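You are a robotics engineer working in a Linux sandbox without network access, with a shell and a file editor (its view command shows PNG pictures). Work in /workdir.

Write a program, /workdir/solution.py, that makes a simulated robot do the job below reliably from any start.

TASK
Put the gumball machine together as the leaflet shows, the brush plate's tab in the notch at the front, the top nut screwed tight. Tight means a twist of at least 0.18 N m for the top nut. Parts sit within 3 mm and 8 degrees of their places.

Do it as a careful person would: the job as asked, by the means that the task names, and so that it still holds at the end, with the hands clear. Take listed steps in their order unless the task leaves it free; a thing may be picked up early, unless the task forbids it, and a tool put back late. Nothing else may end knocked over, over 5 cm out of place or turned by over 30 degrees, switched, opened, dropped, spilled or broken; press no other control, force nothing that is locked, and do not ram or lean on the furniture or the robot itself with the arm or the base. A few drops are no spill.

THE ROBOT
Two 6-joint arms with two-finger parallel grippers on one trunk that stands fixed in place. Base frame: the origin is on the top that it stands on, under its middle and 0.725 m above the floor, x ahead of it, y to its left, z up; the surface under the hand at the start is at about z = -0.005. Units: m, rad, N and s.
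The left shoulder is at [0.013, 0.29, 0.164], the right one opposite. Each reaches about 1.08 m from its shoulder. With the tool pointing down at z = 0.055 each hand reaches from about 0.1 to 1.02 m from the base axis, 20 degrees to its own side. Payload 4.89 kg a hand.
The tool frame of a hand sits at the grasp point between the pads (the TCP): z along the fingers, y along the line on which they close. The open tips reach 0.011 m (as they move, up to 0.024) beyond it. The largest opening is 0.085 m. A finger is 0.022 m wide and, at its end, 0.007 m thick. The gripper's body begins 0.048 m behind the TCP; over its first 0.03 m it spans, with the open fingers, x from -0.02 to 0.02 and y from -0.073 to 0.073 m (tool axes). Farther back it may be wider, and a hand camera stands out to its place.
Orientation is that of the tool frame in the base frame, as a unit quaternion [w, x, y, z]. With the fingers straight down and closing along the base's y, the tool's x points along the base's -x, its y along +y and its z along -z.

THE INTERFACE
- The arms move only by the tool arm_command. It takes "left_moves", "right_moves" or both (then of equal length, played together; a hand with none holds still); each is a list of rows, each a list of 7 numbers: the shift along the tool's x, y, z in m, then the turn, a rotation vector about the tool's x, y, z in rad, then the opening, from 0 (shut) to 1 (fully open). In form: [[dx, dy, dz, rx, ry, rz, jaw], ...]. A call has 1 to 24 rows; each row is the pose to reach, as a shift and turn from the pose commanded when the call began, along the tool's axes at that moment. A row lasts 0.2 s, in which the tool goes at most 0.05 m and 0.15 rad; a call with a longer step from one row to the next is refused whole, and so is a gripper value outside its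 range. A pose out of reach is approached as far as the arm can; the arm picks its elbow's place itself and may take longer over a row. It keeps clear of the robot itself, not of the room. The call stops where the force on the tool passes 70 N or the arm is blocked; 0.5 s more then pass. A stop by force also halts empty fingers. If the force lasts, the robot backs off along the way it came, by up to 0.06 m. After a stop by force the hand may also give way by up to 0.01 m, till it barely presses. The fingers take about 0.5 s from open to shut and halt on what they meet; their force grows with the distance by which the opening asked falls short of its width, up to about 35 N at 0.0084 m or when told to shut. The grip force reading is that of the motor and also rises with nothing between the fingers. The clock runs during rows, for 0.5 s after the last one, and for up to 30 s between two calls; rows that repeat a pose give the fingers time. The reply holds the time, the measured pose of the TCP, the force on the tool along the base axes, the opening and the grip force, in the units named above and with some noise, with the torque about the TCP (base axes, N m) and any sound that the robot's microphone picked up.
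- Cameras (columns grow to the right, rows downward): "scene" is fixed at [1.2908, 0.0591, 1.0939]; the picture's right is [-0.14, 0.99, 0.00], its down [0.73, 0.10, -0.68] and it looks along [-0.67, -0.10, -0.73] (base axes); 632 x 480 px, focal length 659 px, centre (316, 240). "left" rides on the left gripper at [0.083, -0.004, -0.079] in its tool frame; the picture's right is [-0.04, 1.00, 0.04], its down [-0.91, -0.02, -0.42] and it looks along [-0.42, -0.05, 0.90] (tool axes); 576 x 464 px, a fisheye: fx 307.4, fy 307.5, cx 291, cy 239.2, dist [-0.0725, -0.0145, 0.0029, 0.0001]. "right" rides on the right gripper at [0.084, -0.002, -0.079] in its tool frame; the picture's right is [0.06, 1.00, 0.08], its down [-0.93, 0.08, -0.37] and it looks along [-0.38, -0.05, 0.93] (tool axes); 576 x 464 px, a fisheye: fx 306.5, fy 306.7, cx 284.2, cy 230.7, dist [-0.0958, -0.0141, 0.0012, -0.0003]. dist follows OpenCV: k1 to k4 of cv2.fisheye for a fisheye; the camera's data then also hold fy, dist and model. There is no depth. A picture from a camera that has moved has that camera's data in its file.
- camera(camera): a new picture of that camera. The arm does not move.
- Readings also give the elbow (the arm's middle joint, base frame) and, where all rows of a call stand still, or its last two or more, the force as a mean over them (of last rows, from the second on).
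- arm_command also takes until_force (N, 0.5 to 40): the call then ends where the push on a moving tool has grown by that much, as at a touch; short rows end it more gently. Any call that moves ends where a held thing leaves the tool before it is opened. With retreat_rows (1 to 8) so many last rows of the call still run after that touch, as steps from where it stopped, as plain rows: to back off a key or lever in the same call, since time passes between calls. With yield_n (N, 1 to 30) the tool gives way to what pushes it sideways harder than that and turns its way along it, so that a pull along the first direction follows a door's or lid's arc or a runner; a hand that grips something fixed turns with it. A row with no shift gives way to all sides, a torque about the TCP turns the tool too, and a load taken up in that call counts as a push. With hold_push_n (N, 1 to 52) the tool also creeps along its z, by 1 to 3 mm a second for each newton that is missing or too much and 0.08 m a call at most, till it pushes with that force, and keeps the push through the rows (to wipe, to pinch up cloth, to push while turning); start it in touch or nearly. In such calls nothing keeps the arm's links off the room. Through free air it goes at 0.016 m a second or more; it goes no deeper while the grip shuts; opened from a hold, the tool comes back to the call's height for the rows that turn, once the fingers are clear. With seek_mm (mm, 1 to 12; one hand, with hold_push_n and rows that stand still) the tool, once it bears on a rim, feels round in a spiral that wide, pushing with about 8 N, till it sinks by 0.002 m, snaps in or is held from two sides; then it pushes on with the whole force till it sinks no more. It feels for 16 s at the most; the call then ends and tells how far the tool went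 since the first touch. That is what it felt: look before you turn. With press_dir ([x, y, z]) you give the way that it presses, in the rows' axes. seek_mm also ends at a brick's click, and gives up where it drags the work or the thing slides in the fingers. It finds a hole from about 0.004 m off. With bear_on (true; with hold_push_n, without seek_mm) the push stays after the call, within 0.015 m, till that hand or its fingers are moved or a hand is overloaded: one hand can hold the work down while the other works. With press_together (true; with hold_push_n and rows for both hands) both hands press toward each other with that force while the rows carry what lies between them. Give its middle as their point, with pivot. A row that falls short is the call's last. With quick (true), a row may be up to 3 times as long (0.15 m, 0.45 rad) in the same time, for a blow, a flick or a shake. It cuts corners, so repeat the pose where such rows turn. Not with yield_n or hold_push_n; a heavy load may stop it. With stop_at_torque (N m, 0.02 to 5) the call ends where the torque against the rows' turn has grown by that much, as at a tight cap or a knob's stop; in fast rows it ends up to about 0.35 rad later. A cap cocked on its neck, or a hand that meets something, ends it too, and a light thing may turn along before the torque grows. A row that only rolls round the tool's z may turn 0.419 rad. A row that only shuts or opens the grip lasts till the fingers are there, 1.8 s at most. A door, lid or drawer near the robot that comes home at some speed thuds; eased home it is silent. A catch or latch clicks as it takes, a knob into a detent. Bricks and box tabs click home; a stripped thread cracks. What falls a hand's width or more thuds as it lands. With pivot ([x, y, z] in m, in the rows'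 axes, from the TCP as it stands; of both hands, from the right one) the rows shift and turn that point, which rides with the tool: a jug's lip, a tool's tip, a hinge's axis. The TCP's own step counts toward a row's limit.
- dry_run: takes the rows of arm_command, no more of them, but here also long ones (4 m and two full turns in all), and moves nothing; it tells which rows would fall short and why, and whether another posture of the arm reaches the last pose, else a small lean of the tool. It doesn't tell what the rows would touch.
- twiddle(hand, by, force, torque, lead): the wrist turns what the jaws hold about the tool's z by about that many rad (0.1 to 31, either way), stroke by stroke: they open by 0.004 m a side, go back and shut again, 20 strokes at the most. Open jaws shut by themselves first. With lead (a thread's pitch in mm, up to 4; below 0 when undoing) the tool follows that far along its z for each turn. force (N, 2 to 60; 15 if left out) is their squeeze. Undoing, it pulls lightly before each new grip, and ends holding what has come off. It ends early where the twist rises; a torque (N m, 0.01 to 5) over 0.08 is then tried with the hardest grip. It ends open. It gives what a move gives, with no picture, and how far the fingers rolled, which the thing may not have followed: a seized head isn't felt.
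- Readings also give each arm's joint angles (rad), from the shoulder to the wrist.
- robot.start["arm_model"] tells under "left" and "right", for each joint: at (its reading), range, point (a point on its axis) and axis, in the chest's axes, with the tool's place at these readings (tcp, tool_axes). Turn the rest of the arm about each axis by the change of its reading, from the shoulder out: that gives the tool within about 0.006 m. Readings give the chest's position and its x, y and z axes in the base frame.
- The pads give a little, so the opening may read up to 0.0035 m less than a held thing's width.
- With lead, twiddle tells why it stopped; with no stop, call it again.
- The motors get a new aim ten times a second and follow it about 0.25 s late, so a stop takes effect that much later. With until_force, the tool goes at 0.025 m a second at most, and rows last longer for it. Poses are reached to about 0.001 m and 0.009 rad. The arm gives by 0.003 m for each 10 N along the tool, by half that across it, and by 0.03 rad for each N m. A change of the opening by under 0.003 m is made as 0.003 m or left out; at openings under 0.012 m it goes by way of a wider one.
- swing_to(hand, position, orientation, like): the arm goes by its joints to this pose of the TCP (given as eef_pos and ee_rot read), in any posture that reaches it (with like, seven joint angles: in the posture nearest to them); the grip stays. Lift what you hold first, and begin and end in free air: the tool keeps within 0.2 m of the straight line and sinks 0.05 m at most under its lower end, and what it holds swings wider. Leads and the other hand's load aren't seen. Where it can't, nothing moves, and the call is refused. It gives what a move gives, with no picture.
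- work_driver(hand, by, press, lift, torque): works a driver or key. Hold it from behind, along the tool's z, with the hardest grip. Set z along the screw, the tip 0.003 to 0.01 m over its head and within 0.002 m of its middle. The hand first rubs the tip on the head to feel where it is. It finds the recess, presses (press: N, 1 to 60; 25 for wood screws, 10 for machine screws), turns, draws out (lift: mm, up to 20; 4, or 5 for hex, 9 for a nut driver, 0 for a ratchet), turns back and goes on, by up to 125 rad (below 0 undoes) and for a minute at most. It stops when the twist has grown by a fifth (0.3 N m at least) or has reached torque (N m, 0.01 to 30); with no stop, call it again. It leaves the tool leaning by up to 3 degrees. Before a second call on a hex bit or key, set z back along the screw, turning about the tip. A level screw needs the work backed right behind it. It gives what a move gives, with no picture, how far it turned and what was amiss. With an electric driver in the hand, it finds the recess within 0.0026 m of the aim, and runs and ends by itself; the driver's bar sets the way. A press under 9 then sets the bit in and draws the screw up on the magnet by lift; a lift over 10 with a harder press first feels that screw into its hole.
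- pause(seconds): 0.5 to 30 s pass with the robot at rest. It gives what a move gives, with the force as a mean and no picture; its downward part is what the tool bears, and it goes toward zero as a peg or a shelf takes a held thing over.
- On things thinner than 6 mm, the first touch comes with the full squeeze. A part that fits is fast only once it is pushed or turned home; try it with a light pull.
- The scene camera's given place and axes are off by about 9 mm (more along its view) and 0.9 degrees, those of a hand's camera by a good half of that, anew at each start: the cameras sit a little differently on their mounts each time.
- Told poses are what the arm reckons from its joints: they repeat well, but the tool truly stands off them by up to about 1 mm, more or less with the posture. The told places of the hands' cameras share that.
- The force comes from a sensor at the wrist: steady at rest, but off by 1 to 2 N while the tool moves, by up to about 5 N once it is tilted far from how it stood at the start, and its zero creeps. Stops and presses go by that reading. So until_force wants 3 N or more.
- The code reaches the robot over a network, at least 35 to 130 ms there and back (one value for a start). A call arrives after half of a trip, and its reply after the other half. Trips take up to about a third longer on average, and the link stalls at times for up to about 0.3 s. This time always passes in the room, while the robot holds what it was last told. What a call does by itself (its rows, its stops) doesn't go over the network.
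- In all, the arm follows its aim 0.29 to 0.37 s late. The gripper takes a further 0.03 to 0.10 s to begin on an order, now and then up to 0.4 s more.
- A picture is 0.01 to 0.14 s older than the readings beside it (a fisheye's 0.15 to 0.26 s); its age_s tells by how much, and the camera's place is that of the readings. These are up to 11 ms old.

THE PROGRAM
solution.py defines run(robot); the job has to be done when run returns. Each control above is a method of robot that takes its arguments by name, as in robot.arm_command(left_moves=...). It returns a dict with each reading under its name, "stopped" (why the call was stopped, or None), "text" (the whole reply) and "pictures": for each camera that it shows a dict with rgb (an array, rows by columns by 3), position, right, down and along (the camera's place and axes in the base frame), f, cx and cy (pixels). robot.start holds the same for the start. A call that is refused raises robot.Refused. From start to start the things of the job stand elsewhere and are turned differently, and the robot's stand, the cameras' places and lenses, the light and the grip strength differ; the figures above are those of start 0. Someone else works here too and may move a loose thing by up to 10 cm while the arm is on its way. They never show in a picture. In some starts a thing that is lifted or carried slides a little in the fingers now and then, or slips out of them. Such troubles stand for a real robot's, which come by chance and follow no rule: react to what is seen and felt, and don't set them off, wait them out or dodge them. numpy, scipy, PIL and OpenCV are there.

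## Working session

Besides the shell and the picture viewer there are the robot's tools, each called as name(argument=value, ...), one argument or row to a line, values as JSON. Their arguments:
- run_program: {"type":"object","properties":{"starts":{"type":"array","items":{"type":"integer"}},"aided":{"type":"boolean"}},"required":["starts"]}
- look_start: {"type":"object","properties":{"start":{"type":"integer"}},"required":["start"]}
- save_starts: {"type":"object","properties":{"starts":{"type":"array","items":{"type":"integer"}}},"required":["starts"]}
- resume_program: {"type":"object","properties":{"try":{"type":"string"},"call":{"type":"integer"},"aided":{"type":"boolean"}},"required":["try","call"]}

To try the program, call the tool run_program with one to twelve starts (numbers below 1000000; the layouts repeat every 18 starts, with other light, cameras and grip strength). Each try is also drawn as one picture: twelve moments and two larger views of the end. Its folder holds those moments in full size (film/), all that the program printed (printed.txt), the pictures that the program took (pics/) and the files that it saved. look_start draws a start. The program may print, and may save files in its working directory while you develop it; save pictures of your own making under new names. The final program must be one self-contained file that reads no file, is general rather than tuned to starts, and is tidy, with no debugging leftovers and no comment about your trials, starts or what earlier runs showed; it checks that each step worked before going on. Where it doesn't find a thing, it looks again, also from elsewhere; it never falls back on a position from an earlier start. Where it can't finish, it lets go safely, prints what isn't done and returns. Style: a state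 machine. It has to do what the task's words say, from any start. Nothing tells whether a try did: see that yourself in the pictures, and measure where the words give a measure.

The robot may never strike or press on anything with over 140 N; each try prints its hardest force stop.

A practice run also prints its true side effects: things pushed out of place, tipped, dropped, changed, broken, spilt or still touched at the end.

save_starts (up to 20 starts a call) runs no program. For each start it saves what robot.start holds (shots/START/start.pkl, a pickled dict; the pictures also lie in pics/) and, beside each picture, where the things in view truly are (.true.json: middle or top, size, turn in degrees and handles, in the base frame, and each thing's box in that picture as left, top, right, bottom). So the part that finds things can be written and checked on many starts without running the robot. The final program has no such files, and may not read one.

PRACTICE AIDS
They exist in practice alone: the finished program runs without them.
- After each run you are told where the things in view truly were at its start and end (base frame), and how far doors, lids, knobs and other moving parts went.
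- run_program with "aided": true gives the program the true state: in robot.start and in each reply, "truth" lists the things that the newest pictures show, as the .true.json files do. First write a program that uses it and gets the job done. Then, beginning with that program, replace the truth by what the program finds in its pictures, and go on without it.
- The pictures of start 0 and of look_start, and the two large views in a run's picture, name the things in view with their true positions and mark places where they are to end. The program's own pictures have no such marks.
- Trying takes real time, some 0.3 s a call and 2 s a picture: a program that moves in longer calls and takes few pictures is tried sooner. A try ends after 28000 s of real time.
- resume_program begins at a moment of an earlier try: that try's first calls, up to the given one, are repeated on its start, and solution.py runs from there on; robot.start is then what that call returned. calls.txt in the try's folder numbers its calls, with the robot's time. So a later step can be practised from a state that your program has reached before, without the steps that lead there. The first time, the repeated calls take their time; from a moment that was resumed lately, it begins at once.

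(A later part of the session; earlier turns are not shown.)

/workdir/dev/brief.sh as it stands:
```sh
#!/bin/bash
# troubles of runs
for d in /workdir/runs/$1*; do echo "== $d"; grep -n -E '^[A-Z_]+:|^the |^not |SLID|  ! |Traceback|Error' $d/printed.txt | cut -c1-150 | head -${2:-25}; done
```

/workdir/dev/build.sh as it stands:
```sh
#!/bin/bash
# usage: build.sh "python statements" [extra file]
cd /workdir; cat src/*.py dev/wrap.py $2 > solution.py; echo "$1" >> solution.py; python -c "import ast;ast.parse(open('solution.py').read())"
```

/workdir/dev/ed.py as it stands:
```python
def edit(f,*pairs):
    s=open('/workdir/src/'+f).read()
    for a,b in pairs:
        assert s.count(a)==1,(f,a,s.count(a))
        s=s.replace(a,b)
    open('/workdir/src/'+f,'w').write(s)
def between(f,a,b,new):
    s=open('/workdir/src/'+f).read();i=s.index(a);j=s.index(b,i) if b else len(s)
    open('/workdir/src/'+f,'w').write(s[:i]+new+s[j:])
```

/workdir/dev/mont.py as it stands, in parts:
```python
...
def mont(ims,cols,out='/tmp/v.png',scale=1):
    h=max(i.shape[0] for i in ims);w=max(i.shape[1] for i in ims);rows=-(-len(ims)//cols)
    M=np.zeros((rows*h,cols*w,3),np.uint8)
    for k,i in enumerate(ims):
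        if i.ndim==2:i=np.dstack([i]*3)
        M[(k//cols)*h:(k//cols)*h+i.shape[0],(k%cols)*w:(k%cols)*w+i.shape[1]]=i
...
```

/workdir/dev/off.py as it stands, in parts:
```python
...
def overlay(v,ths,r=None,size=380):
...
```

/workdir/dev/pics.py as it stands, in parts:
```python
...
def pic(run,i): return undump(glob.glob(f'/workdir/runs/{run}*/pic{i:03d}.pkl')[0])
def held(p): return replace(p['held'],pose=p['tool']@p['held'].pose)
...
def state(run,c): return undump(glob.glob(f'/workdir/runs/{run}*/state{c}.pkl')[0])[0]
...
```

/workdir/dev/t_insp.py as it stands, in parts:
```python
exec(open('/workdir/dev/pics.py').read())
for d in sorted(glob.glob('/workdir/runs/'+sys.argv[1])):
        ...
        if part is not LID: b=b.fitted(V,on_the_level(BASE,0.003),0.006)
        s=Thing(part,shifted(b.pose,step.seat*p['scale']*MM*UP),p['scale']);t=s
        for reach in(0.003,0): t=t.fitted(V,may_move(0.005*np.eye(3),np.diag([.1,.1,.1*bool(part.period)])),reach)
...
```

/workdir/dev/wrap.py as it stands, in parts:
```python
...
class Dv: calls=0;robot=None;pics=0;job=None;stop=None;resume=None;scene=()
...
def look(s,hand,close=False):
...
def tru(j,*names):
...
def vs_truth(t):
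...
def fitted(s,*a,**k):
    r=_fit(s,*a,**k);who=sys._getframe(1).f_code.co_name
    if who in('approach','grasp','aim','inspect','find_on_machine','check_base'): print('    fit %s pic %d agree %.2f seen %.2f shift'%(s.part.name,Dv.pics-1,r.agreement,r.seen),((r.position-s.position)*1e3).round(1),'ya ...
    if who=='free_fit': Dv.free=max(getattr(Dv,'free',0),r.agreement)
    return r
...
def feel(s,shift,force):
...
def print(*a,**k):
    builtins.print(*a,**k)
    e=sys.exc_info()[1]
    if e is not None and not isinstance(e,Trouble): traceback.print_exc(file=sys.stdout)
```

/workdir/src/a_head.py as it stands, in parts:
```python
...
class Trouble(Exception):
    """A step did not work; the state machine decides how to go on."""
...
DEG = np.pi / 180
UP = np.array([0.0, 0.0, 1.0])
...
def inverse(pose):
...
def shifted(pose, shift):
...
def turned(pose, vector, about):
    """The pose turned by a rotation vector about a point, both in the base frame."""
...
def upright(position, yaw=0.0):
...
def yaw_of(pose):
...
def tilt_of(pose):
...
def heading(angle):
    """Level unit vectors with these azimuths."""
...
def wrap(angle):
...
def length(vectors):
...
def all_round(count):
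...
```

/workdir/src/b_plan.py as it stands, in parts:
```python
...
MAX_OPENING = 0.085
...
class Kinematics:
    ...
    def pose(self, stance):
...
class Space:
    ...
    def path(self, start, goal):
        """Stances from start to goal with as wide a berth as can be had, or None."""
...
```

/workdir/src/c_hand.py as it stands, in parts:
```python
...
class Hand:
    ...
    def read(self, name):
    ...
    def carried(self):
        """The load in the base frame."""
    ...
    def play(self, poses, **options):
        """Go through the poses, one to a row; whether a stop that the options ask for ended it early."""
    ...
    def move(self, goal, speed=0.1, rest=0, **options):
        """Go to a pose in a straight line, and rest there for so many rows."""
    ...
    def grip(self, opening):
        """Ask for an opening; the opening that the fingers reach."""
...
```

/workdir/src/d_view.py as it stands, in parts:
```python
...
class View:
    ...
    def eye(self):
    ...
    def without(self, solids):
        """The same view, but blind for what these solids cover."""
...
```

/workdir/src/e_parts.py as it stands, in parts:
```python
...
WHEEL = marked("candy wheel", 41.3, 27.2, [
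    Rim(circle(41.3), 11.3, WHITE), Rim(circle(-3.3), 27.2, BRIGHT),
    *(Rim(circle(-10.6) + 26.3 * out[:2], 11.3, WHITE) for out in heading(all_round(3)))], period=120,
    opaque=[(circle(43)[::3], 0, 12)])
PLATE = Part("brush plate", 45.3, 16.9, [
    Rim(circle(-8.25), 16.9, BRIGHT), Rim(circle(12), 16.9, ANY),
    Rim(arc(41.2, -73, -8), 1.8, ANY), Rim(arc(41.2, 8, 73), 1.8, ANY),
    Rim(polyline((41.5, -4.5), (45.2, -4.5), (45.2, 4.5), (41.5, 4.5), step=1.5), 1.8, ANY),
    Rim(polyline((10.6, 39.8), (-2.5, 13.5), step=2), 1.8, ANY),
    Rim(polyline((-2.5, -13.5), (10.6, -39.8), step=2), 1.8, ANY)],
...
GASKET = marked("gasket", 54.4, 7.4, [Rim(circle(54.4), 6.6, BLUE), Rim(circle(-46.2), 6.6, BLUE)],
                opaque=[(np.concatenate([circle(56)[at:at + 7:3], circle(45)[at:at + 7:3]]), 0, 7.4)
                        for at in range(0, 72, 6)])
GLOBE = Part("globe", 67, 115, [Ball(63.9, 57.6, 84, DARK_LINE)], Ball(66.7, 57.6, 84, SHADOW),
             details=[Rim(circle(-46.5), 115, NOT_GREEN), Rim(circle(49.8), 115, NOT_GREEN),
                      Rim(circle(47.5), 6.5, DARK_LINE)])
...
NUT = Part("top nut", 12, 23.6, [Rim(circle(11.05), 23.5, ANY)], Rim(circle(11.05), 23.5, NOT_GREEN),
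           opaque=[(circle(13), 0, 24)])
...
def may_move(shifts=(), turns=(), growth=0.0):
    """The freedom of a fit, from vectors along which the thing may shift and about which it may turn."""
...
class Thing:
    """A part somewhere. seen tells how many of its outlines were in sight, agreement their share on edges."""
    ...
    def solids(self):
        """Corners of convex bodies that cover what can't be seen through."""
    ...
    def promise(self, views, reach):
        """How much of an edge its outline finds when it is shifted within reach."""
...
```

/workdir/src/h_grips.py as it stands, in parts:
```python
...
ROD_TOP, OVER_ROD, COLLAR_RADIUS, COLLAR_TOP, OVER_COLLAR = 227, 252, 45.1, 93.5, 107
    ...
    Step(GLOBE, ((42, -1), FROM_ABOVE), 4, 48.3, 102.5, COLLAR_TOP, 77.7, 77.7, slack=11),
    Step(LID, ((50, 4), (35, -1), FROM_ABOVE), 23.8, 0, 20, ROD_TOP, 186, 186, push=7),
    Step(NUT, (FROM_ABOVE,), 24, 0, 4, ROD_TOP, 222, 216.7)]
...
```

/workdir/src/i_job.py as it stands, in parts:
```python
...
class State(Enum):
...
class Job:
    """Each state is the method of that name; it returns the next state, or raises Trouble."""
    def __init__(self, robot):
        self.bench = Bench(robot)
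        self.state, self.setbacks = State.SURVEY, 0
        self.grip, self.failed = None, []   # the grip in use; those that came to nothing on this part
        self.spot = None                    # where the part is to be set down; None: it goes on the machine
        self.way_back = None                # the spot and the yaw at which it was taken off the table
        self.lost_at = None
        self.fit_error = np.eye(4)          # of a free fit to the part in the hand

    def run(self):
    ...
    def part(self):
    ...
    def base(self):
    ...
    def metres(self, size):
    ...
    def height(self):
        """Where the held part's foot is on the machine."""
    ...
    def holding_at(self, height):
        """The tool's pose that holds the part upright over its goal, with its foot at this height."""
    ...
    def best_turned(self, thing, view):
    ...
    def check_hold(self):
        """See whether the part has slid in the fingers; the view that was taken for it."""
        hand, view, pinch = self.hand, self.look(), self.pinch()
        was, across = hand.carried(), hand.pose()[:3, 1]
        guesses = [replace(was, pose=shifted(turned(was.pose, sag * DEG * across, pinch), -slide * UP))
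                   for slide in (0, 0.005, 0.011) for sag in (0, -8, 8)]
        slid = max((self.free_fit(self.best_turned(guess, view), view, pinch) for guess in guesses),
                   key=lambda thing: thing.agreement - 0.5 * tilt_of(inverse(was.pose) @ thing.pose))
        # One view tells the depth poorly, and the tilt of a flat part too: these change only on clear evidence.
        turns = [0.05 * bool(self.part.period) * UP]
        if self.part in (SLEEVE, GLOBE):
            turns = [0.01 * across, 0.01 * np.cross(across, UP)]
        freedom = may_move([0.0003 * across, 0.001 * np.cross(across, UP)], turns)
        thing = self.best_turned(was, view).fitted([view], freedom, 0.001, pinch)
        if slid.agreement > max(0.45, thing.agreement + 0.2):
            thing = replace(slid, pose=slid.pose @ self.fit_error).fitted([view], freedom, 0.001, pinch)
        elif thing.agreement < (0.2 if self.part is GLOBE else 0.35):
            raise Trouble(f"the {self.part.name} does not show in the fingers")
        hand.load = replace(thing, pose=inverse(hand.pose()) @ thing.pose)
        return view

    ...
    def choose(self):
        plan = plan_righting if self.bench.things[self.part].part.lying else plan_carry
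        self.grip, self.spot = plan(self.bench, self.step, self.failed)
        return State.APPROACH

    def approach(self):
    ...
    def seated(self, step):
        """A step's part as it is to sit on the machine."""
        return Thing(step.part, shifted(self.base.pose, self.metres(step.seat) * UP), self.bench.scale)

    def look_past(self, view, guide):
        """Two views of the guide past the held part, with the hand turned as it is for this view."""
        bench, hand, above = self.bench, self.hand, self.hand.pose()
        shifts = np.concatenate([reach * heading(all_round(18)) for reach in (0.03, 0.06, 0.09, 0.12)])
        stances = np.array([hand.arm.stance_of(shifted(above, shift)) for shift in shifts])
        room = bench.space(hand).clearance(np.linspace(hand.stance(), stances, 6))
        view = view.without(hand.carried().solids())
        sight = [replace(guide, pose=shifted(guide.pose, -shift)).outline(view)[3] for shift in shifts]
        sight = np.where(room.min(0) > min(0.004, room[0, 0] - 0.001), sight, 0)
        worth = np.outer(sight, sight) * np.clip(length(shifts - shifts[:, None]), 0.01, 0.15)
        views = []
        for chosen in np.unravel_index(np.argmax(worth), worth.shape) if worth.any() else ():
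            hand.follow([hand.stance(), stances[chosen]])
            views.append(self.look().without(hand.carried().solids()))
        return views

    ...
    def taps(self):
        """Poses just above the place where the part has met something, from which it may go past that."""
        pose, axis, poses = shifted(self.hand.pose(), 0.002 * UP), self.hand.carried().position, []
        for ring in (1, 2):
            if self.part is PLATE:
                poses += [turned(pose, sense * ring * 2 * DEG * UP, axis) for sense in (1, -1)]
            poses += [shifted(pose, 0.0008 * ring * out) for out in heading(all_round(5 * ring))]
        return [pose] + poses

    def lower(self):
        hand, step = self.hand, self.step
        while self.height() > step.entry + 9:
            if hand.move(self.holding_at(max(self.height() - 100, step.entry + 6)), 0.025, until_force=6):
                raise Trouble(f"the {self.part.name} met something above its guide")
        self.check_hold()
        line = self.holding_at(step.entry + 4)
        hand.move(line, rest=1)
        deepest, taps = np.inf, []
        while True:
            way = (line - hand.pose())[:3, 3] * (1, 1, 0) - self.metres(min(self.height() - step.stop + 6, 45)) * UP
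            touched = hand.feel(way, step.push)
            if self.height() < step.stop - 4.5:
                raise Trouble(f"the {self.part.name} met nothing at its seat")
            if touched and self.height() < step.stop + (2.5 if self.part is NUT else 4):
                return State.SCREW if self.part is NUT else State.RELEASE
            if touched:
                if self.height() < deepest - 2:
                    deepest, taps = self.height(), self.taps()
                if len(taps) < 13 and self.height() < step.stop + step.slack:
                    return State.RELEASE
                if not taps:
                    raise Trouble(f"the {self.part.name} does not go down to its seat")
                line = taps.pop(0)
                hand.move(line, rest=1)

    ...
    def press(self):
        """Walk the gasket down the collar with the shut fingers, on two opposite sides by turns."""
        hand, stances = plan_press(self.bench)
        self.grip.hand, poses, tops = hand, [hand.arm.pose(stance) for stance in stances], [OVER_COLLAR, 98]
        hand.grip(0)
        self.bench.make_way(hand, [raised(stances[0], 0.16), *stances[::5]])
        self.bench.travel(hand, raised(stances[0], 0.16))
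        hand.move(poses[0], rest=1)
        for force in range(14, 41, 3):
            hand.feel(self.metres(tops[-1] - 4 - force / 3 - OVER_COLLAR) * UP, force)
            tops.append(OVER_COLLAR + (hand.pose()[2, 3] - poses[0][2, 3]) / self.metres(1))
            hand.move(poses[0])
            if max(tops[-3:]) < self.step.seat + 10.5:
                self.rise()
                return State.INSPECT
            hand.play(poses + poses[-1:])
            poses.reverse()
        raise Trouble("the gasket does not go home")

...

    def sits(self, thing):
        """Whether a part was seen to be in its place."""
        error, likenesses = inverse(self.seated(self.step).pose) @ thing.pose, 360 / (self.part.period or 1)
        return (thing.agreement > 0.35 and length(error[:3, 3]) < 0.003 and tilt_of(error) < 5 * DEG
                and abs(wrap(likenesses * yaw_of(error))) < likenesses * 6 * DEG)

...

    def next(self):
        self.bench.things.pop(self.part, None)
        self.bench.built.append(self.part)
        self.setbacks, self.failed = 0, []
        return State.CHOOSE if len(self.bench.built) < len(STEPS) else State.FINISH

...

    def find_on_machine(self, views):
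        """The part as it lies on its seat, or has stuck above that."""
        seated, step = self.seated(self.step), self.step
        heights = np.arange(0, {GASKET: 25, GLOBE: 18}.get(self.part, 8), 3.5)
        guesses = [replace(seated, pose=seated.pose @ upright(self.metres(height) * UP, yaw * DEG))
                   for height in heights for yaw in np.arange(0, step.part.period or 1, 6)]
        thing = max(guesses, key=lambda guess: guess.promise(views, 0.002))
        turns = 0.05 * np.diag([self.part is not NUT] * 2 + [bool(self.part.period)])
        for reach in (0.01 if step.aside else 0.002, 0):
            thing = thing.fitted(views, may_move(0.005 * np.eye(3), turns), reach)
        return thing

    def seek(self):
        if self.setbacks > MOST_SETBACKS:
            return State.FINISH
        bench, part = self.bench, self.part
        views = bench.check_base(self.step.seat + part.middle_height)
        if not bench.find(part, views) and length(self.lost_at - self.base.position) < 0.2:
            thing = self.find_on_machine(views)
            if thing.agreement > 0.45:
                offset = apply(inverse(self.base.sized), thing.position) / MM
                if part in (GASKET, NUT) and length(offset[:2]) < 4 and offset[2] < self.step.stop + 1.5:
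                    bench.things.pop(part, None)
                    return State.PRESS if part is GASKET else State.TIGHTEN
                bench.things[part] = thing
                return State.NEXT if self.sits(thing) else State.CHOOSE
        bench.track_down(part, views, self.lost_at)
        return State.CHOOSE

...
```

```bash
cd /workdir && cat src/d_view.py | sed -n 1,175p
```

```text
# ---------------------------------------------------------------------------------------------
# Pictures
# ---------------------------------------------------------------------------------------------

def told_pose(picture):
    axes = np.column_stack([picture["right"], picture["down"], picture["along"]])
    return frame(picture["position"], Rotation.from_matrix(axes).as_matrix())


def sample(image, pixels, method=cv2.INTER_LINEAR):
    """The image's values at pixels (any shape x 2); zero outside of it."""
    flat = np.reshape(pixels, (-1, 2)).astype(np.float32)
    padded = np.pad(flat, ((0, -len(flat) % 512 or 512), (0, 0))).reshape(-1, 512, 2)
    values = cv2.remap(image, padded, None, method).reshape(-1, *image.shape[2:])
    return values[:len(flat)].reshape(*np.shape(pixels)[:-1], *image.shape[2:])


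class Lens:
    """A hand camera's fisheye optics, the correction to the pose that is told for it, and its colours."""

    def __init__(self, picture):
        self.focal = np.array([picture["f"], picture["fy"]])
        self.centre = np.array([picture["cx"], picture["cy"]])
        self.terms = np.append(picture["dist"][::-1], 1)
        self.correction = np.eye(4)
        self.table_tone = self.table_green = None
        height, width = picture["rgb"].shape[:2]
        self.all_rays = self.rays(np.stack(np.meshgrid(np.arange(width), np.arange(height)), -1))

    def bent(self, angle):
        angle = np.minimum(angle, 1.4)
        return angle * np.polyval(self.terms, angle ** 2)

    def pixels(self, points):
        aside = length(points[..., :2]) + 1e-12
        scale = self.bent(np.arctan2(aside, points[..., 2])) / aside
        return self.centre + self.focal * points[..., :2] * scale[..., None]

    def rays(self, pixels):
        flat = (pixels - self.centre) / self.focal
        angles = np.linspace(0, 1.4, 1000)
        angle = np.interp(length(flat), np.maximum.accumulate(self.bent(angles)), angles)[..., None]
        return np.concatenate([unit(flat) * np.sin(angle), np.cos(angle)], -1)


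class View:
    """One picture, with the place that it was taken from; balls and solids cover what blocks the sight."""

    def __init__(self, picture, lens, balls=np.zeros((0, 4)), solids=()):
        self.rgb, self.lens, self.told = np.ascontiguousarray(picture["rgb"], np.uint8), lens, told_pose(picture)
        self.smooth = cv2.GaussianBlur(self.rgb.astype(np.float32), (0, 0), 0.8)
        self.balls, self.solids = balls, list(solids)
        self.clear = self.unblocked()

    @property
    def pose(self):
        return self.told @ self.lens.correction

    @property
    def eye(self):
        return self.pose[:3, 3]

    def pixels(self, points):
        return self.lens.pixels(apply(inverse(self.pose), points))

    def rays(self, pixels):
        return self.lens.rays(np.asarray(pixels, float)) @ self.pose[:3, :3].T

    @cached_property
    def tones(self):
        """For each pixel, on a log scale: how green, how warm and how bright it is."""
        logs = np.log(cv2.GaussianBlur(self.smooth, (0, 0), 1) + 8)
        return logs @ np.float32([[-0.5, 0.5, 0.33], [1, 0, 0.34], [-0.5, -0.5, 0.33]])

    @cached_property
    def table(self):
        """Which pixels have the colour of the table."""
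        green, warm, _ = np.moveaxis(self.tones - self.lens.table_tone, -1, 0)
        return np.uint8((green > -0.5 * self.lens.table_green)
                        & (np.abs(warm) < 0.04 + 0.35 * (green + self.lens.table_green)))

    @cached_property
    def paper(self):
        """How much each pixel looks like a part of a white sheet, from 0 to 1."""
        green, warm, bright = np.moveaxis(self.tones - self.lens.table_tone, -1, 0)
        white = np.clip(1 + 2 * bright, 0, 1) * np.clip(-4 * green / self.lens.table_green - 1.7, 0, 1)
        white = cv2.morphologyEx(np.float32(white * (np.abs(warm - 0.05) < 0.11)), cv2.MORPH_OPEN, np.ones((3, 3)))
        return cv2.morphologyEx(white, cv2.MORPH_CLOSE, cv2.getStructuringElement(cv2.MORPH_ELLIPSE, (21, 21)))

    @cached_property
    def ink(self):
        return np.uint8(cv2.morphologyEx(self.tones[..., 2], cv2.MORPH_BLACKHAT, np.ones((11, 11))) * self.paper > 0.2)

    @cached_property
    def red(self):
        return np.uint8(self.smooth[..., 0] > 1.5 * self.smooth[..., 1] + 5)

    def unblocked(self):
        """Which pixels have a free sight."""
        centres = apply(inverse(self.pose), self.balls[:, :3])
        limits = np.sqrt(np.maximum(1 - (self.balls[:, 3] / length(centres)) ** 2, 0))
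        clear = np.all(self.lens.all_rays[2::4, 2::4] @ unit(centres).T < limits, -1)
        clear = cv2.resize(np.uint8(clear), self.rgb.shape[1::-1]) * (self.lens.all_rays[..., 2] > np.cos(1.07))
        for corners in self.solids:
            between = np.linspace(corners[:, None], corners[None], 4).reshape(-1, 3)
            cv2.fillConvexPoly(clear, cv2.convexHull(np.int32(np.rint(self.pixels(between)))), 0)
        return clear

    def without(self, solids):
        """The same view, but blind for what these solids cover."""
        view = copy.copy(self)
        view.solids = self.solids + list(solids)
        view.clear = view.unblocked()
        return view


def least_squares(residuals, guess, spread, tolerance, rounds=4):
    """Gauss-Newton with Cauchy weights; spread tells how far from zero each unknown may lie."""
    values = np.array(guess, float)
    for _ in range(rounds):
        errors = residuals(values)
        slopes = np.column_stack([(residuals(values + step) - errors) / 1e-6
                                  for step in 1e-6 * np.eye(len(values))])
        weighted = slopes.T / (tolerance ** 2 + errors ** 2)
        values -= np.linalg.solve(weighted @ slopes + np.diag(spread ** -2.0),
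                                  weighted @ errors + values / spread ** 2)
    return values


def small_pose(values):
    return frame(values[:3], rotation(values[3:6]))


# A shade weighs red, green and blue. At an edge it falls outward; with ANY, each change counts.
# With a fourth number of 1, a thin line of that shade is meant instead of an edge.
ANY, BRIGHT, DARK = (0, 0, 0, 0), (0.4, 0.4, 0.4, 0), (-0.4, -0.4, -0.4, 0)
RED, BLUE, YELLOW, WHITE = (0.3, -0.45, 0.15, 0), (-0.3, -0.15, 0.45, 0), (0.5, 0, -0.5, 0), (0.4, 0, 0.4, 0)
SHADOW, NOT_GREEN, GLASS = (0, -1.5, 0, 0), (1, -1.8, 1, 0), (1.6, -2.4, 1.8, 0)
DARK_LINE, PALE_LINE = (0, -1.5, 0, 1), (0, 0.5, 0.5, 1)


@dataclass
class Edges:
    """Samples of an outline: points, directions along it and out of the thing, and shades."""
    points: np.ndarray
    along: np.ndarray
    outward: np.ndarray
    shades: np.ndarray

    def __post_init__(self):
        for name, values in vars(self).items():
            setattr(self, name, np.broadcast_to(values, (len(self.points), np.shape(values)[-1])))

    def __add__(self, other):
        return Edges(*map(np.concatenate, zip(vars(self).values(), vars(other).values())))

    def __getitem__(self, chosen):
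        return Edges(*(values[chosen] for values in vars(self).values()))

    def seen(self, view, pose):
        """Their pixels, and their outward normals in the picture, with the thing at that pose."""
        pixels, ahead, outside = view.pixels(apply(pose, [
            self.points, self.points + 0.1 * MM * self.along, self.points + 0.1 * MM * self.outward]))
        normals = unit(ahead - pixels) @ QUARTER_TURN
        return pixels, normals * np.sign(np.sum(normals * (outside - pixels), -1, keepdims=True))


def joined(edges):
    return sum(edges[1:], edges[0])


def straight_edge(first, last, outward, shade, count):
    return Edges(np.linspace(first, last, count + 2)[1:-1], unit(np.subtract(last, first)), outward, shade)
```

```bash
cd /workdir && rm -f /tmp/v.png; cat > /tmp/z.py <<'E'
exec(open('/workdir/dev/pics.py').read())
ims=[]
for run,I in (('037_start39',(41,42,43,44)),('037_start42',(31,32,33,34))):
    h=pic(run,I[0])['held']
    for i in I:
        p=pic(run,i);ims.append(overlay(p['view'],replace(h,pose=p['tool']@h.pose),r=170))
mont(ims,4,scale=1)
E
python /tmp/z.py
```

```text
(no output)
```

View /tmp/v.png

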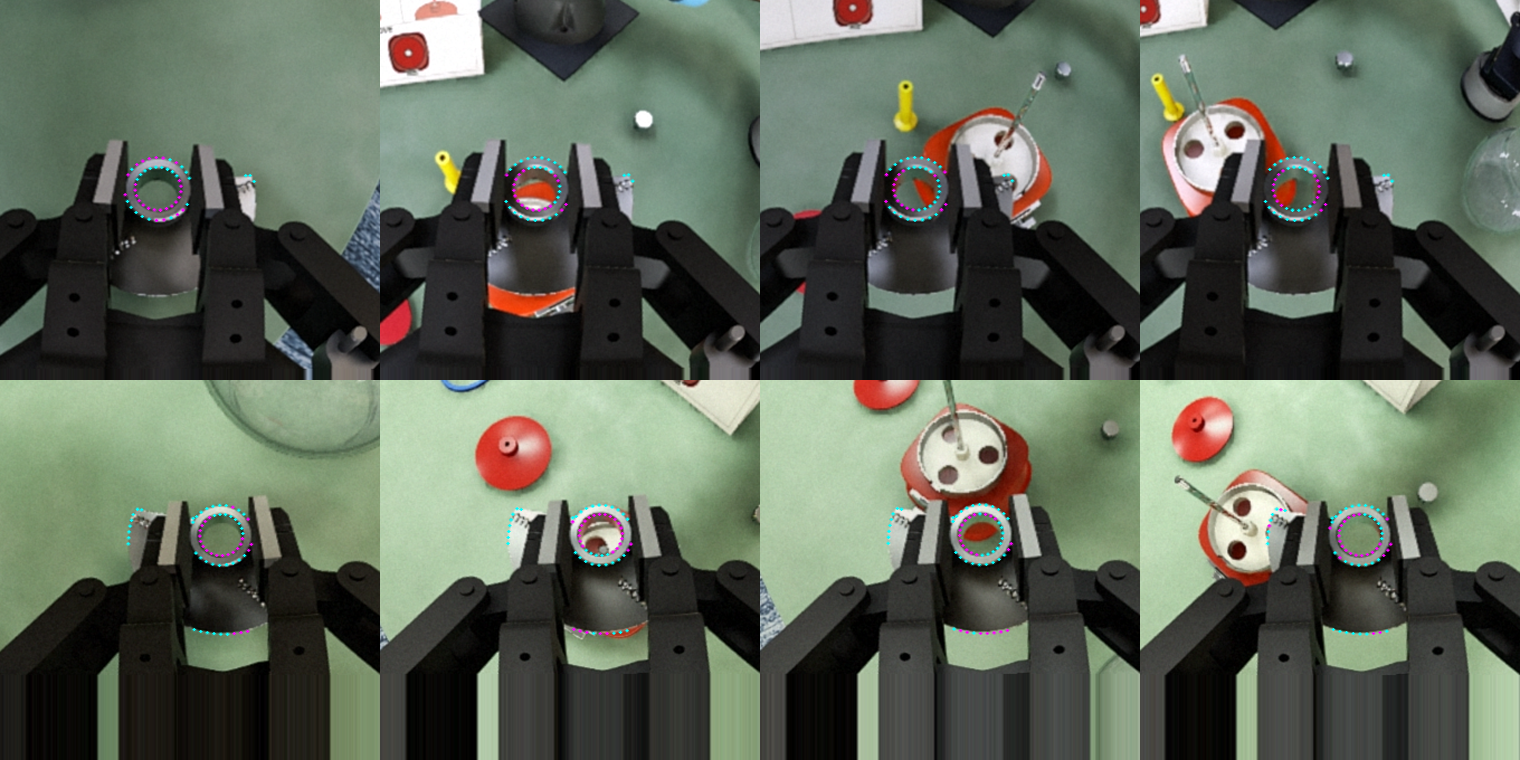

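```bash
cd /workdir && cat > /tmp/probe.py <<'E'
def probe(j):
    hand=j.hand;T=lambda:tru(j,'gasket','globe','lid','base')
    T()
    hand.move(j.holding_at(194),rest=1)
    hand.feel(-0.015*UP,7);T()
    axis=hand.carried().position
    for push in (5,12):
        p=hand.pose()
        hand.play([turned(p, a*UP, axis) for a in 0.25*np.sin(np.linspace(0,2*np.pi,25)[1:])],hold_push_n=push)
        print('twist',push,j.height(),hand.read('force'));T()
    hand.feel(-0.012*UP,25);T()
E
dev/build.sh "Dv.resume=('037_start41',319)" /tmp/probe.py
```

```text
(no output)
```

resume_program(
  try="037_start41",
  call=319,
  aided=true,
)

```text
start 41: the program ran to its end; ended at 645 s after 10 calls; force stops 1, the hardest at 92 N; side effects: gum lid is still touched; picture: runs/040_start41/film.png
truly, at the start (base frame, m): candy wheel middle [0.668, -0.478, 0.012], turned 141.0 degrees; brush plate middle [0.293, -0.071, 0.007], turned 40.0 degrees; rod sleeve middle [0.536, 0.017, 0.038], turned 91.0 degrees; gasket middle [0.685, -0.123, 0.002], turned -39.0 degrees; globe middle [0.151, 0.11, 0.056], turned 91.0 degrees; gumball machine lid middle [0.537, -0.339, 0.014], turned 11.0 degrees; top nut middle [0.251, -0.171, 0.01], turned 138.0 degrees; leaflet middle [0.376, -0.553, 0.137], turned 146.0 degrees; gumball machine base middle [0.393, -0.158, 0.111], turned 164.0 degrees
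truly, at the end (base frame, m): candy wheel middle [0.383, -0.164, 0.087], turned 160.0 degrees; brush plate middle [0.387, -0.15, 0.094], turned 165.0 degrees; rod sleeve middle [0.379, -0.165, 0.142], turned 81.0 degrees; gasket middle [0.385, -0.164, 0.08], turned -37.0 degrees; globe middle [0.178, 0.099, 0.056], turned 91.0 degrees; gumball machine lid middle [0.376, -0.167, 0.183], turned 36.0 degrees; top nut middle [0.251, -0.171, 0.01], turned 138.0 degrees; gumball machine base middle [0.383, -0.159, 0.117], turned 166.0 degrees; leaflet middle [0.376, -0.553, 0.137], turned 146.0 degrees; scrap tray middle [-0.017, 0.221, 0.011], turned 130.0 degrees
    TRUE [('gasket', [0.393, -0.163, 0.074], [0.068, 0.08], -38.0), ('globe', [0.178, 0.099, 0.056], [-0.001, 0.112], 91.0), ('gumball machine lid', [0.391, -0.166, 0.222], [0.206, 0.239], 34.0), ('gumball machine base', [0.394, -0.158, 0.111], [-0.001, 0.223], 164.0)]
    feel False h 179.1 df [0.3 1.  1.4]
    TRUE [('gasket', [0.39, -0.164, 0.077], [0.069, 0.085], -38.0), ('globe', [0.178, 0.099, 0.056], [-0.001, 0.112], 91.0), ('gumball machine lid', [0.384, -0.166, 0.195], [0.178, 0.212], 34.0), ('gumball machine base', [0.389, -0.159, 0.114], [-0.002, 0.23], 165.0)]
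twist 5 178.12806501257077 [ 5.   4.1 -0.6]
    TRUE [('gasket', [0.389, -0.164, 0.077], [0.069, 0.086], -38.0), ('globe', [0.178, 0.099, 0.056], [-0.001, 0.112], 91.0), ('gumball machine lid', [0.383, -0.166, 0.194], [0.178, 0.211], 35.0), ('gumball machine base', [0.388, -0.159, 0.114], [-0.002, 0.23], 165.0)]
twist 12 168.02293945129466 [6.6 5.7 5.6]
    TRUE [('gasket', [0.383, -0.165, 0.082], [0.069, 0.096], -37.0), ('globe', [0.178, 0.099, 0.056], [-0.001, 0.112], 91.0), ('gumball machine lid', [0.37, -0.17, 0.184], [0.167, 0.202], 35.0), ('gumball machine base', [0.38, -0.161, 0.119], [-0.003, 0.241], 165.0)]
    feel True h 166.7 df [-1.3 -1.2 -5.5]
    TRUE [('gasket', [0.385, -0.164, 0.08], [0.069, 0.091], -37.0), ('globe', [0.178, 0.099, 0.056], [-0.001, 0.112], 91.0), ('gumball machine lid', [0.376, -0.167, 0.183], [0.165, 0.201], 36.0), ('gumball machine base', [0.383, -0.159, 0.117], [-0.002, 0.236], 166.0)]
```

```bash
cd /workdir && python - <<'E'
exec(open('dev/ed.py').read())
edit('i_job.py',
("        thing = self.best_turned(was, view).fitted([view], freedom, 0.001, pinch)\n","        thing = was.fitted([view], freedom, 0.001, pinch)\n"),
("        turns = [0.05 * bool(self.part.period) * UP]\n","        turns = [0.01 * bool(self.part.period) * UP]\n"),
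("""        return Thing(step.part, shifted(self.base.pose, self.metres(step.seat) * UP), self.bench.scale)
""","""        looks = replace(GASKET, column=(COLLAR_RADIUS, COLLAR_TOP - step.seat)) if step.part is GASKET else step.part
        return Thing(looks, shifted(self.base.pose, self.metres(step.seat) * UP), self.bench.scale)
"""),
("""        view = view.without(hand.carried().solids())
""","""        view = self.past_load(view)
"""),
("""            views.append(self.look().without(hand.carried().solids()))
""","""            views.append(self.past_load(self.look()))
"""),
("""    def look_past(self, view, guide):
""","""    def past_load(self, view):
        return view.without(self.hand.carried().solids()) if self.hand.load else view

    def look_past(self, view, guide):
"""),
("""        pose, axis, poses = shifted(self.hand.pose(), 0.002 * UP), self.hand.carried().position, []
        for ring in (1, 2):
            if self.part is PLATE:
                poses += [turned(pose, sense * ring * 2 * DEG * UP, axis) for sense in (1, -1)]
            poses += [shifted(pose, 0.0008 * ring * out) for out in heading(all_round(5 * ring))]
        return [pose] + poses
""","""        pose, axis = shifted(self.hand.pose(), 0.002 * UP), self.hand.carried().position
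        return ([turned(pose, turn * DEG * UP, axis) for turn in ((0, 2, -2, 4, -4) if self.part is PLATE else [0])]
                + [shifted(pose, 0.0008 * ring * out) for ring in (1, 2) for out in heading(all_round(5 * ring))])
"""),
("step.stop + (2.5 if self.part is NUT else 4):","step.stop + 2.3:"),
("if len(taps) < 13 and","if len(taps) <= 10 and"),
("for force in range(14, 41, 3):","for force in np.minimum(np.arange(14, 50, 3), 32).tolist():"),
("max(tops[-3:])","max(tops[-6:])"),
("""        \"\"\"Walk the gasket down the collar with the shut fingers, on two opposite sides by turns.\"\"\"
""","""        \"\"\"Walk the gasket down the collar with the shut fingers, on two opposite sides by turns, till it is flat.\"\"\"
"""))
between('i_job.py','    def sits(self','    def next(self','''    def find_on_machine(self, views):
        """The part as it lies on its seat, or has stuck above that."""
        seated, step = self.seated(self.step), self.step
        heights = np.arange(0, {GASKET: 25, GLOBE: 18}.get(self.part, 12), 3.5)
        guesses = [replace(seated, pose=seated.pose @ upright(self.metres(height) * UP, yaw * DEG))
                   for height in heights for yaw in np.arange(0, step.part.period or 1, 6)]
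        turns = 0.05 * np.diag([self.part not in (GLOBE, NUT)] * 2 + [bool(self.part.period)])
        freedom = may_move(0.005 * np.eye(3), turns)
        fits = [thing.fitted(views, freedom, 0.01 if step.aside else 0.003).fitted(views, freedom, 0)
                for thing in (seated, max(guesses, key=lambda guess: guess.promise(views, 0.002)))]
        return max(fits, key=lambda thing: thing.agreement)

    def sits(self, thing):
        """Whether a part was seen to be in its place, with no side of it standing proud."""
        seated, likenesses = self.seated(self.step), 360 / (self.part.period or 1)
        offset, error = thing.middle - seated.middle, inverse(seated.pose) @ thing.pose
        proud = offset[2] + self.metres(self.part.radius) * tilt_of(error)
        return (thing.agreement > 0.35 and length(offset[:2]) < 0.004 and proud < 0.006
                and abs(wrap(likenesses * yaw_of(error))) < likenesses * 7 * DEG)

    def inspect(self):
        self.hand.grip(MAX_OPENING)
        view = self.look()
        if not self.sits(self.find_on_machine([view] + self.look_past(view, self.seated(self.step)))):
            raise Trouble(f"the {self.part.name} does not show in its place")
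        return State.NEXT

''')
s=open('src/i_job.py').read();i=s.rindex('    def find_on_machine');j=s.index('    def seek(');open('src/i_job.py','w').write(s[:i]+s[j:])
edit('h_grips.py',("ROD_TOP, 186, 186, push=7),","ROD_TOP, 186, 186, push=7, slack=5),"))
edit('../dev/wrap.py',("    builtins.print(*a,**k)\n    e=sys.exc_info()[1]\n    if e is not None and not isinstance(e,Trouble): traceback.print_exc(file=sys.stdout)",
"""    if Dv.robot is None: return builtins.print(*a,**k)
    with open('log.txt','a') as f:
        builtins.print(*a,**k,file=f)
        e=sys.exc_info()[1]
        if e is not None and not isinstance(e,Trouble): traceback.print_exc(file=f)
_sits=Job.sits
def sits(s,t):
    r=_sits(s,t);w=s.seated(s.step);e=inverse(w.pose)@t.pose
    print('    sits',r,t.part.name,'pic %d agree %.2f seen %.1f off'%(Dv.pics-1,t.agreement,t.seen),((t.middle-w.middle)*1e3).round(1),'tilt %.1f yaw %.1f'%(tilt_of(e)/DEG,yaw_of(e)/DEG),vs_truth(w))
    return r
Job.sits=sits"""),
("'inspect','find_on_machine',",""))
E
sed -i 's/printed.txt/log.txt/' dev/brief.sh
sed -i 's/s=Thing(part,shifted/part=replace(GASKET,column=(45.1,23));s=Thing(part,shifted/;/for m in re.finditer(r"--- /,$d' /tmp/z.py 2>/dev/null
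cat > /tmp/z.py <<'E'
exec(open('/workdir/dev/pics.py').read())
for d in sorted(glob.glob('/workdir/runs/037*')):
    run=os.path.basename(d);txt=open(d+'/printed.txt').read();j=state(run,0)
    for m in re.finditer(r'fit (base|lid) pic (\d+) agree \S+ seen (\S+)',txt):
        i=int(m[2]);p=pic(run,i)
        if p['state']!='AIM' or not p['built']: continue
        q=pic(run,i-1);V=[x['view'].without(held(x).solids()) for x in(p,q)]
        j.bench.things,j.bench.built,j.bench.scale=p['things'],p['built'][:-1],p['scale']
        print(run,end='');j.sits(j.find_on_machine(V))
E
python /tmp/z.py | sort -k4,5
```

```text
037_start36    sits True brush plate pic -1 agree 0.56 seen 2.0 off [ 1.9 -0.1 -1.3] tilt 0.5 yaw 1.3 
037_start37    sits True brush plate pic -1 agree 0.59 seen 2.0 off [ 0.4 -0.3 -2.1] tilt 3.8 yaw 0.6 
037_start38    sits True brush plate pic -1 agree 0.52 seen 2.0 off [-0.3 -0.3 -3.7] tilt 2.4 yaw 0.1 
037_start39    sits True brush plate pic -1 agree 0.61 seen 2.0 off [ 0.2 -0.7 -1.8] tilt 2.1 yaw 1.8 
037_start41    sits True brush plate pic -1 agree 0.52 seen 2.0 off [ 3.7 -0.5 -0.5] tilt 1.5 yaw 0.2 
037_start42    sits False brush plate pic -1 agree 0.62 seen 2.0 off [-0.5  0.6 -3.2] tilt 6.1 yaw -175.9 
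037_start36    sits True candy wheel pic -1 agree 0.85 seen 1.6 off [-1.  -0.4  0.7] tilt 0.9 yaw -0.7 
037_start37    sits True candy wheel pic -1 agree 0.78 seen 1.1 off [-1.  -0.5 -1.2] tilt 0.9 yaw -0.5 
037_start38    sits True candy wheel pic -1 agree 0.85 seen 0.6 off [-2.  -0.7 -1.5] tilt 1.5 yaw 1.1 
037_start39    sits True candy wheel pic -1 agree 0.83 seen 1.1 off [ 1.4 -0.4 -2.7] tilt 1.8 yaw -1.2 
037_start41    sits True candy wheel pic -1 agree 0.84 seen 1.5 off [-1.8  0.3 -0.7] tilt 0.3 yaw 115.1 
037_start42    sits True candy wheel pic -1 agree 0.90 seen 1.7 off [ 1.2 -0.2 -0.7] tilt 0.9 yaw 1.5 
037_start36    sits True gasket pic -1 agree 0.88 seen 2.0 off [ 1.5 -0.6  1.7] tilt 2.7 yaw -0.0 
037_start37    sits True gasket pic -1 agree 0.88 seen 1.8 off [ 1.5 -0.1 -0.1] tilt 2.6 yaw 0.0 
037_start38    sits False gasket pic -1 agree 0.89 seen 2.0 off [ 0.2 -0.9  2.3] tilt 4.8 yaw 0.0 
037_start39    sits True gasket pic -1 agree 0.84 seen 1.8 off [ 1.4  1.1 -1.3] tilt 3.1 yaw -0.0 
037_start41    sits False gasket pic -1 agree 0.78 seen 1.8 off [ 1.8 -1.4  2.5] tilt 4.4 yaw -0.0 
037_start42    sits True gasket pic -1 agree 0.82 seen 1.9 off [-0.8 -0.5  0.2] tilt 3.1 yaw -0.0 
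037_start36    sits True globe pic -1 agree 0.81 seen 1.1 off [-0.5  0.2 -3.4] tilt 0.0 yaw 0.0 
037_start37    sits True globe pic -1 agree 0.85 seen 1.1 off [-0.7  0.5 -3.9] tilt 0.0 yaw 0.0 
037_start38    sits True globe pic -1 agree 0.77 seen 1.1 off [ 0.3 -2.   1.2] tilt 0.0 yaw 0.0 
037_start39    sits True globe pic -1 agree 0.77 seen 1.1 off [-0.5 -0.8 -5.3] tilt 0.0 yaw 0.0 
037_start41    sits True globe pic -1 agree 0.65 seen 1.3 off [-1.   0.3  5.7] tilt 0.0 yaw 0.0 
037_start42    sits True globe pic -1 agree 0.81 seen 1.4 off [ 0.8  1.3 -1.1] tilt 0.0 yaw 0.0 
037_start36    sits True lid pic -1 agree 0.79 seen 2.0 off [ 0.7 -1.9 -1.1] tilt 0.5 yaw -0.0 
037_start37    sits True lid pic -1 agree 0.82 seen 2.0 off [-0.  -0.3 -1.9] tilt 0.8 yaw -0.0 
037_start38    sits True lid pic -1 agree 0.79 seen 2.0 off [ 0.1  0.  -0.2] tilt 0.8 yaw 0.0 
037_start39    sits True lid pic -1 agree 0.80 seen 2.0 off [-0.9 -1.3 -0.3] tilt 1.0 yaw -0.0 
037_start41    sits False lid pic -1 agree 0.83 seen 2.0 off [-0.6  0.3  3.8] tilt 5.0 yaw 0.1 
037_start42    sits True lid pic -1 agree 0.77 seen 2.0 off [-1.  -0.4 -0.5] tilt 1.2 yaw 0.0 
037_start36    sits True rod sleeve pic -1 agree 0.82 seen 1.2 off [-0.7  1.5  0.6] tilt 0.3 yaw 0.0 
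037_start37    sits True rod sleeve pic -1 agree 0.81 seen 1.4 off [-0.1  0.  -0.8] tilt 0.3 yaw -0.0 
037_start38    sits True rod sleeve pic -1 agree 0.79 seen 1.1 off [-0.6  0.2  0.7] tilt 0.3 yaw -0.0 
037_start39    sits True rod sleeve pic -1 agree 0.78 seen 1.2 off [ 0.9  0.7 -1.8] tilt 0.2 yaw 0.0 
037_start41    sits True rod sleeve pic -1 agree 0.82 seen 1.2 off [ 0.2 -0.9 -0.3] tilt 0.4 yaw -0.0 
037_start42    sits True rod sleeve pic -1 agree 0.79 seen 1.7 off [-0.8  0.3  4.5] tilt 0.1 yaw -0.0 
```

```bash
cd /workdir && python - <<'E'
exec(open('dev/ed.py').read())
edit('i_job.py',
("""        self.lost_at = None
""","""        self.lost_at = None
        self.felt_seat = False              # whether the hand has felt the part reach its seat
"""),
("""        guesses = [replace(seated, pose=seated.pose @ upright(self.metres(height) * UP, yaw * DEG))
                   for height in heights for yaw in np.arange(0, step.part.period or 1, 6)]
""","""        yaws = {WHEEL: range(0, 120, 6), PLATE: range(-20, 21, 5)}.get(self.part, [0])
        guesses = [replace(seated, pose=seated.pose @ upright(self.metres(height) * UP, yaw * DEG))
                   for height in heights for yaw in yaws]
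"""),
("length(offset[:2]) < 0.004 and proud < 0.006\n","length(offset[:2]) < 0.006 and proud < (0.009 if self.felt_seat else 0.0055)\n"),
("""            if touched and self.height() < step.stop + 2.3:
""","""            self.felt_seat = touched and self.height() < step.stop + 2.3
            if self.felt_seat:
"""),
("""            if max(tops[-6:]) < self.step.seat + 10.5:
""","""            self.felt_seat = max(tops[-6:]) < self.step.seat + 11.5
            if self.felt_seat:
"""),
("""        self.grip, self.spot = plan(self.bench, self.step, self.failed)
""","""        self.grip, self.spot = plan(self.bench, self.step, self.failed)
        self.felt_seat = False
"""))
E
python /tmp/z.py | grep plate; dev/build.sh "Dv.stop=(6,'TIGHTEN')"; cat src/f_find.py | sed -n 1,95p
```

```text
# ---------------------------------------------------------------------------------------------
# The search for things on the table
# ---------------------------------------------------------------------------------------------

MAP_CORNER, MAP_CELL, MAP_SHAPE = np.array([-0.3, -1.2]), 0.003, (500, 800)


def votes(view, part, scale, table):
    """A map of the table: each edge in the view votes for the place where the part's mark would touch it."""
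    image = view.smooth @ np.float32(part.mark.shade[:3])
    slopes = [np.int16(cv2.Sobel(image, -1, *order)) for order in ((1, 0), (0, 1))]
    rows, columns = np.nonzero(cv2.Canny(*slopes, 10, 16, L2gradient=True) * view.clear)
    pixels, outward = np.column_stack([columns, rows]), -unit(np.dstack(slopes)[rows, columns])
    rays = view.rays(pixels)
    normals = unit(np.cross(view.rays(pixels + outward @ QUARTER_TURN), rays))
    starts = view.eye - scale * part.mark.support(normals)
    distances = (table - starts[:, 2]) / np.minimum(rays[:, 2], -0.01)
    cells = (starts[:, :2] + distances[:, None] * rays[:, :2] - MAP_CORNER) / MAP_CELL
    on_table = sample(view.table, pixels + 4 * outward, cv2.INTER_NEAREST) > 0
    weights = distances * np.where(on_table | (part is BASE), 1, 0.15)
    return np.histogram2d(*cells.T, MAP_SHAPE, [(-0.5, size - 0.5) for size in MAP_SHAPE], weights=weights)[0]


def likely_places(views, part, scale, table):
    """Places where the part may stand, the likeliest first."""
    tally = np.float32(sum(votes(view, part, scale, table) for view in views))
    width = 1 + part.radius / 70
    tally = cv2.GaussianBlur(tally, (0, 0), width) - cv2.GaussianBlur(tally, (0, 0), 4 * width)
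    peaks = np.argwhere((tally == cv2.dilate(tally, np.ones((9, 9)))) & (tally > 0.1 * tally.max()))
    return at_height(MAP_CORNER + MAP_CELL * peaks[np.argsort(-tally[tuple(peaks.T)])], table)


def share_of(views, points, mask):
    """The share of the points, over all views that have them in sight, at which a view's mask is set."""
    hits = sights = 0
    for view in views:
        pixels = view.pixels(points)
        clear = sample(view.clear, pixels, cv2.INTER_NEAREST) > 0
        hits, sights = hits + np.sum(sample(mask(view), pixels, cv2.INTER_NEAREST)[clear] > 0), sights + clear.sum()
    return hits / max(sights, 1)


def resting(part, place, yaw, scale):
    """The part as it stands or lies at a place on the table."""
    tipped = frame(scale * MM * np.array([-part.height / 2, 0, part.lying]), rotation((0, np.pi / 2, 0)))
    return Thing(part, upright(place, yaw) @ (tipped if part.lying else frame()), scale)


def merit(thing, views):
    """How sure it is that the thing is there: its edges agree, and bare table lies round it."""
    place = thing.middle - thing.part.middle_height * thing.scale * MM * UP

    def share(radius, height, mask):
        return share_of(views, place + at_height(circle(radius), height) * thing.scale * MM, mask)

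    bare = share(thing.part.radius + 10, 0, lambda view: view.table)
    coloured = thing.part is not LID or share(35, 14, lambda view: view.red) > 0.4
    return coloured * thing.agreement * min(1, 0.3 + 1.6 * bare) * min(1, thing.seen + 0.3)


def nearest_views(views, thing):
    return sorted((view for view in views if thing.outline(view)[3] > 0.5),
                  key=lambda view: length(view.eye - thing.position))[:5]


def search(views, part, scale, table, allowed, loose=False):
    """The part on the table, at a place that is allowed, or None. With loose, scale and table are guesses."""
    freedom = on_the_level(part, 0.005 * loose, 0.05 * loose)
    best, least = None, 0.45 if part.lying else 0.5
    for place in list(filter(allowed, likely_places(views, part, scale, table)))[:10]:
        things = [resting(part, place, yaw * DEG, scale) for yaw in np.arange(0, part.period or 1, 6)]
        nearest = nearest_views(views, things[0])
        if len(nearest) > 1 or (nearest and length(nearest[0].eye - place) < 0.45):
            thing = max(things, key=lambda thing: thing.promise(nearest[:3], 0.003)).fitted(nearest, freedom, 0.005)
            if merit(thing, nearest) > least:
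                best, least = thing, merit(thing, nearest)
    return best


@dataclass
class Leaflet:
    """A sheet that leans over a foot sheet: x, y, the azimuth that it faces, and its width."""
    x: float
    y: float
    facing: float
    width: float
    table: float = -0.005

    FRONT = np.array([0.229, 0, 0])                             # in widths; both sheets begin here
    SHEETS = np.array([(-0.364, 0, 0.632), (-0.458, 0, 0)])

    def placed(self, points):
        return apply(upright((self.x, self.y, self.table), self.facing), self.width * np.array(points))Traceback (most recent call last):
  File "/tmp/z.py", line 9, in <module>
    print(run,end='');j.sits(j.find_on_machine(V))
                      ~~~~~~^^^^^^^^^^^^^^^^^^^^^^
  File "<string>", line 122, in sits
  File "/workdir/src/i_job.py", line 398, in sits
    return (thing.agreement > 0.35 and length(offset[:2]) < 0.006 and proud < (0.009 if self.felt_seat else 0.0055)
                                                                                        ^^^^^^^^^^^^^^
AttributeError: 'Job' object has no attribute 'felt_seat'
```

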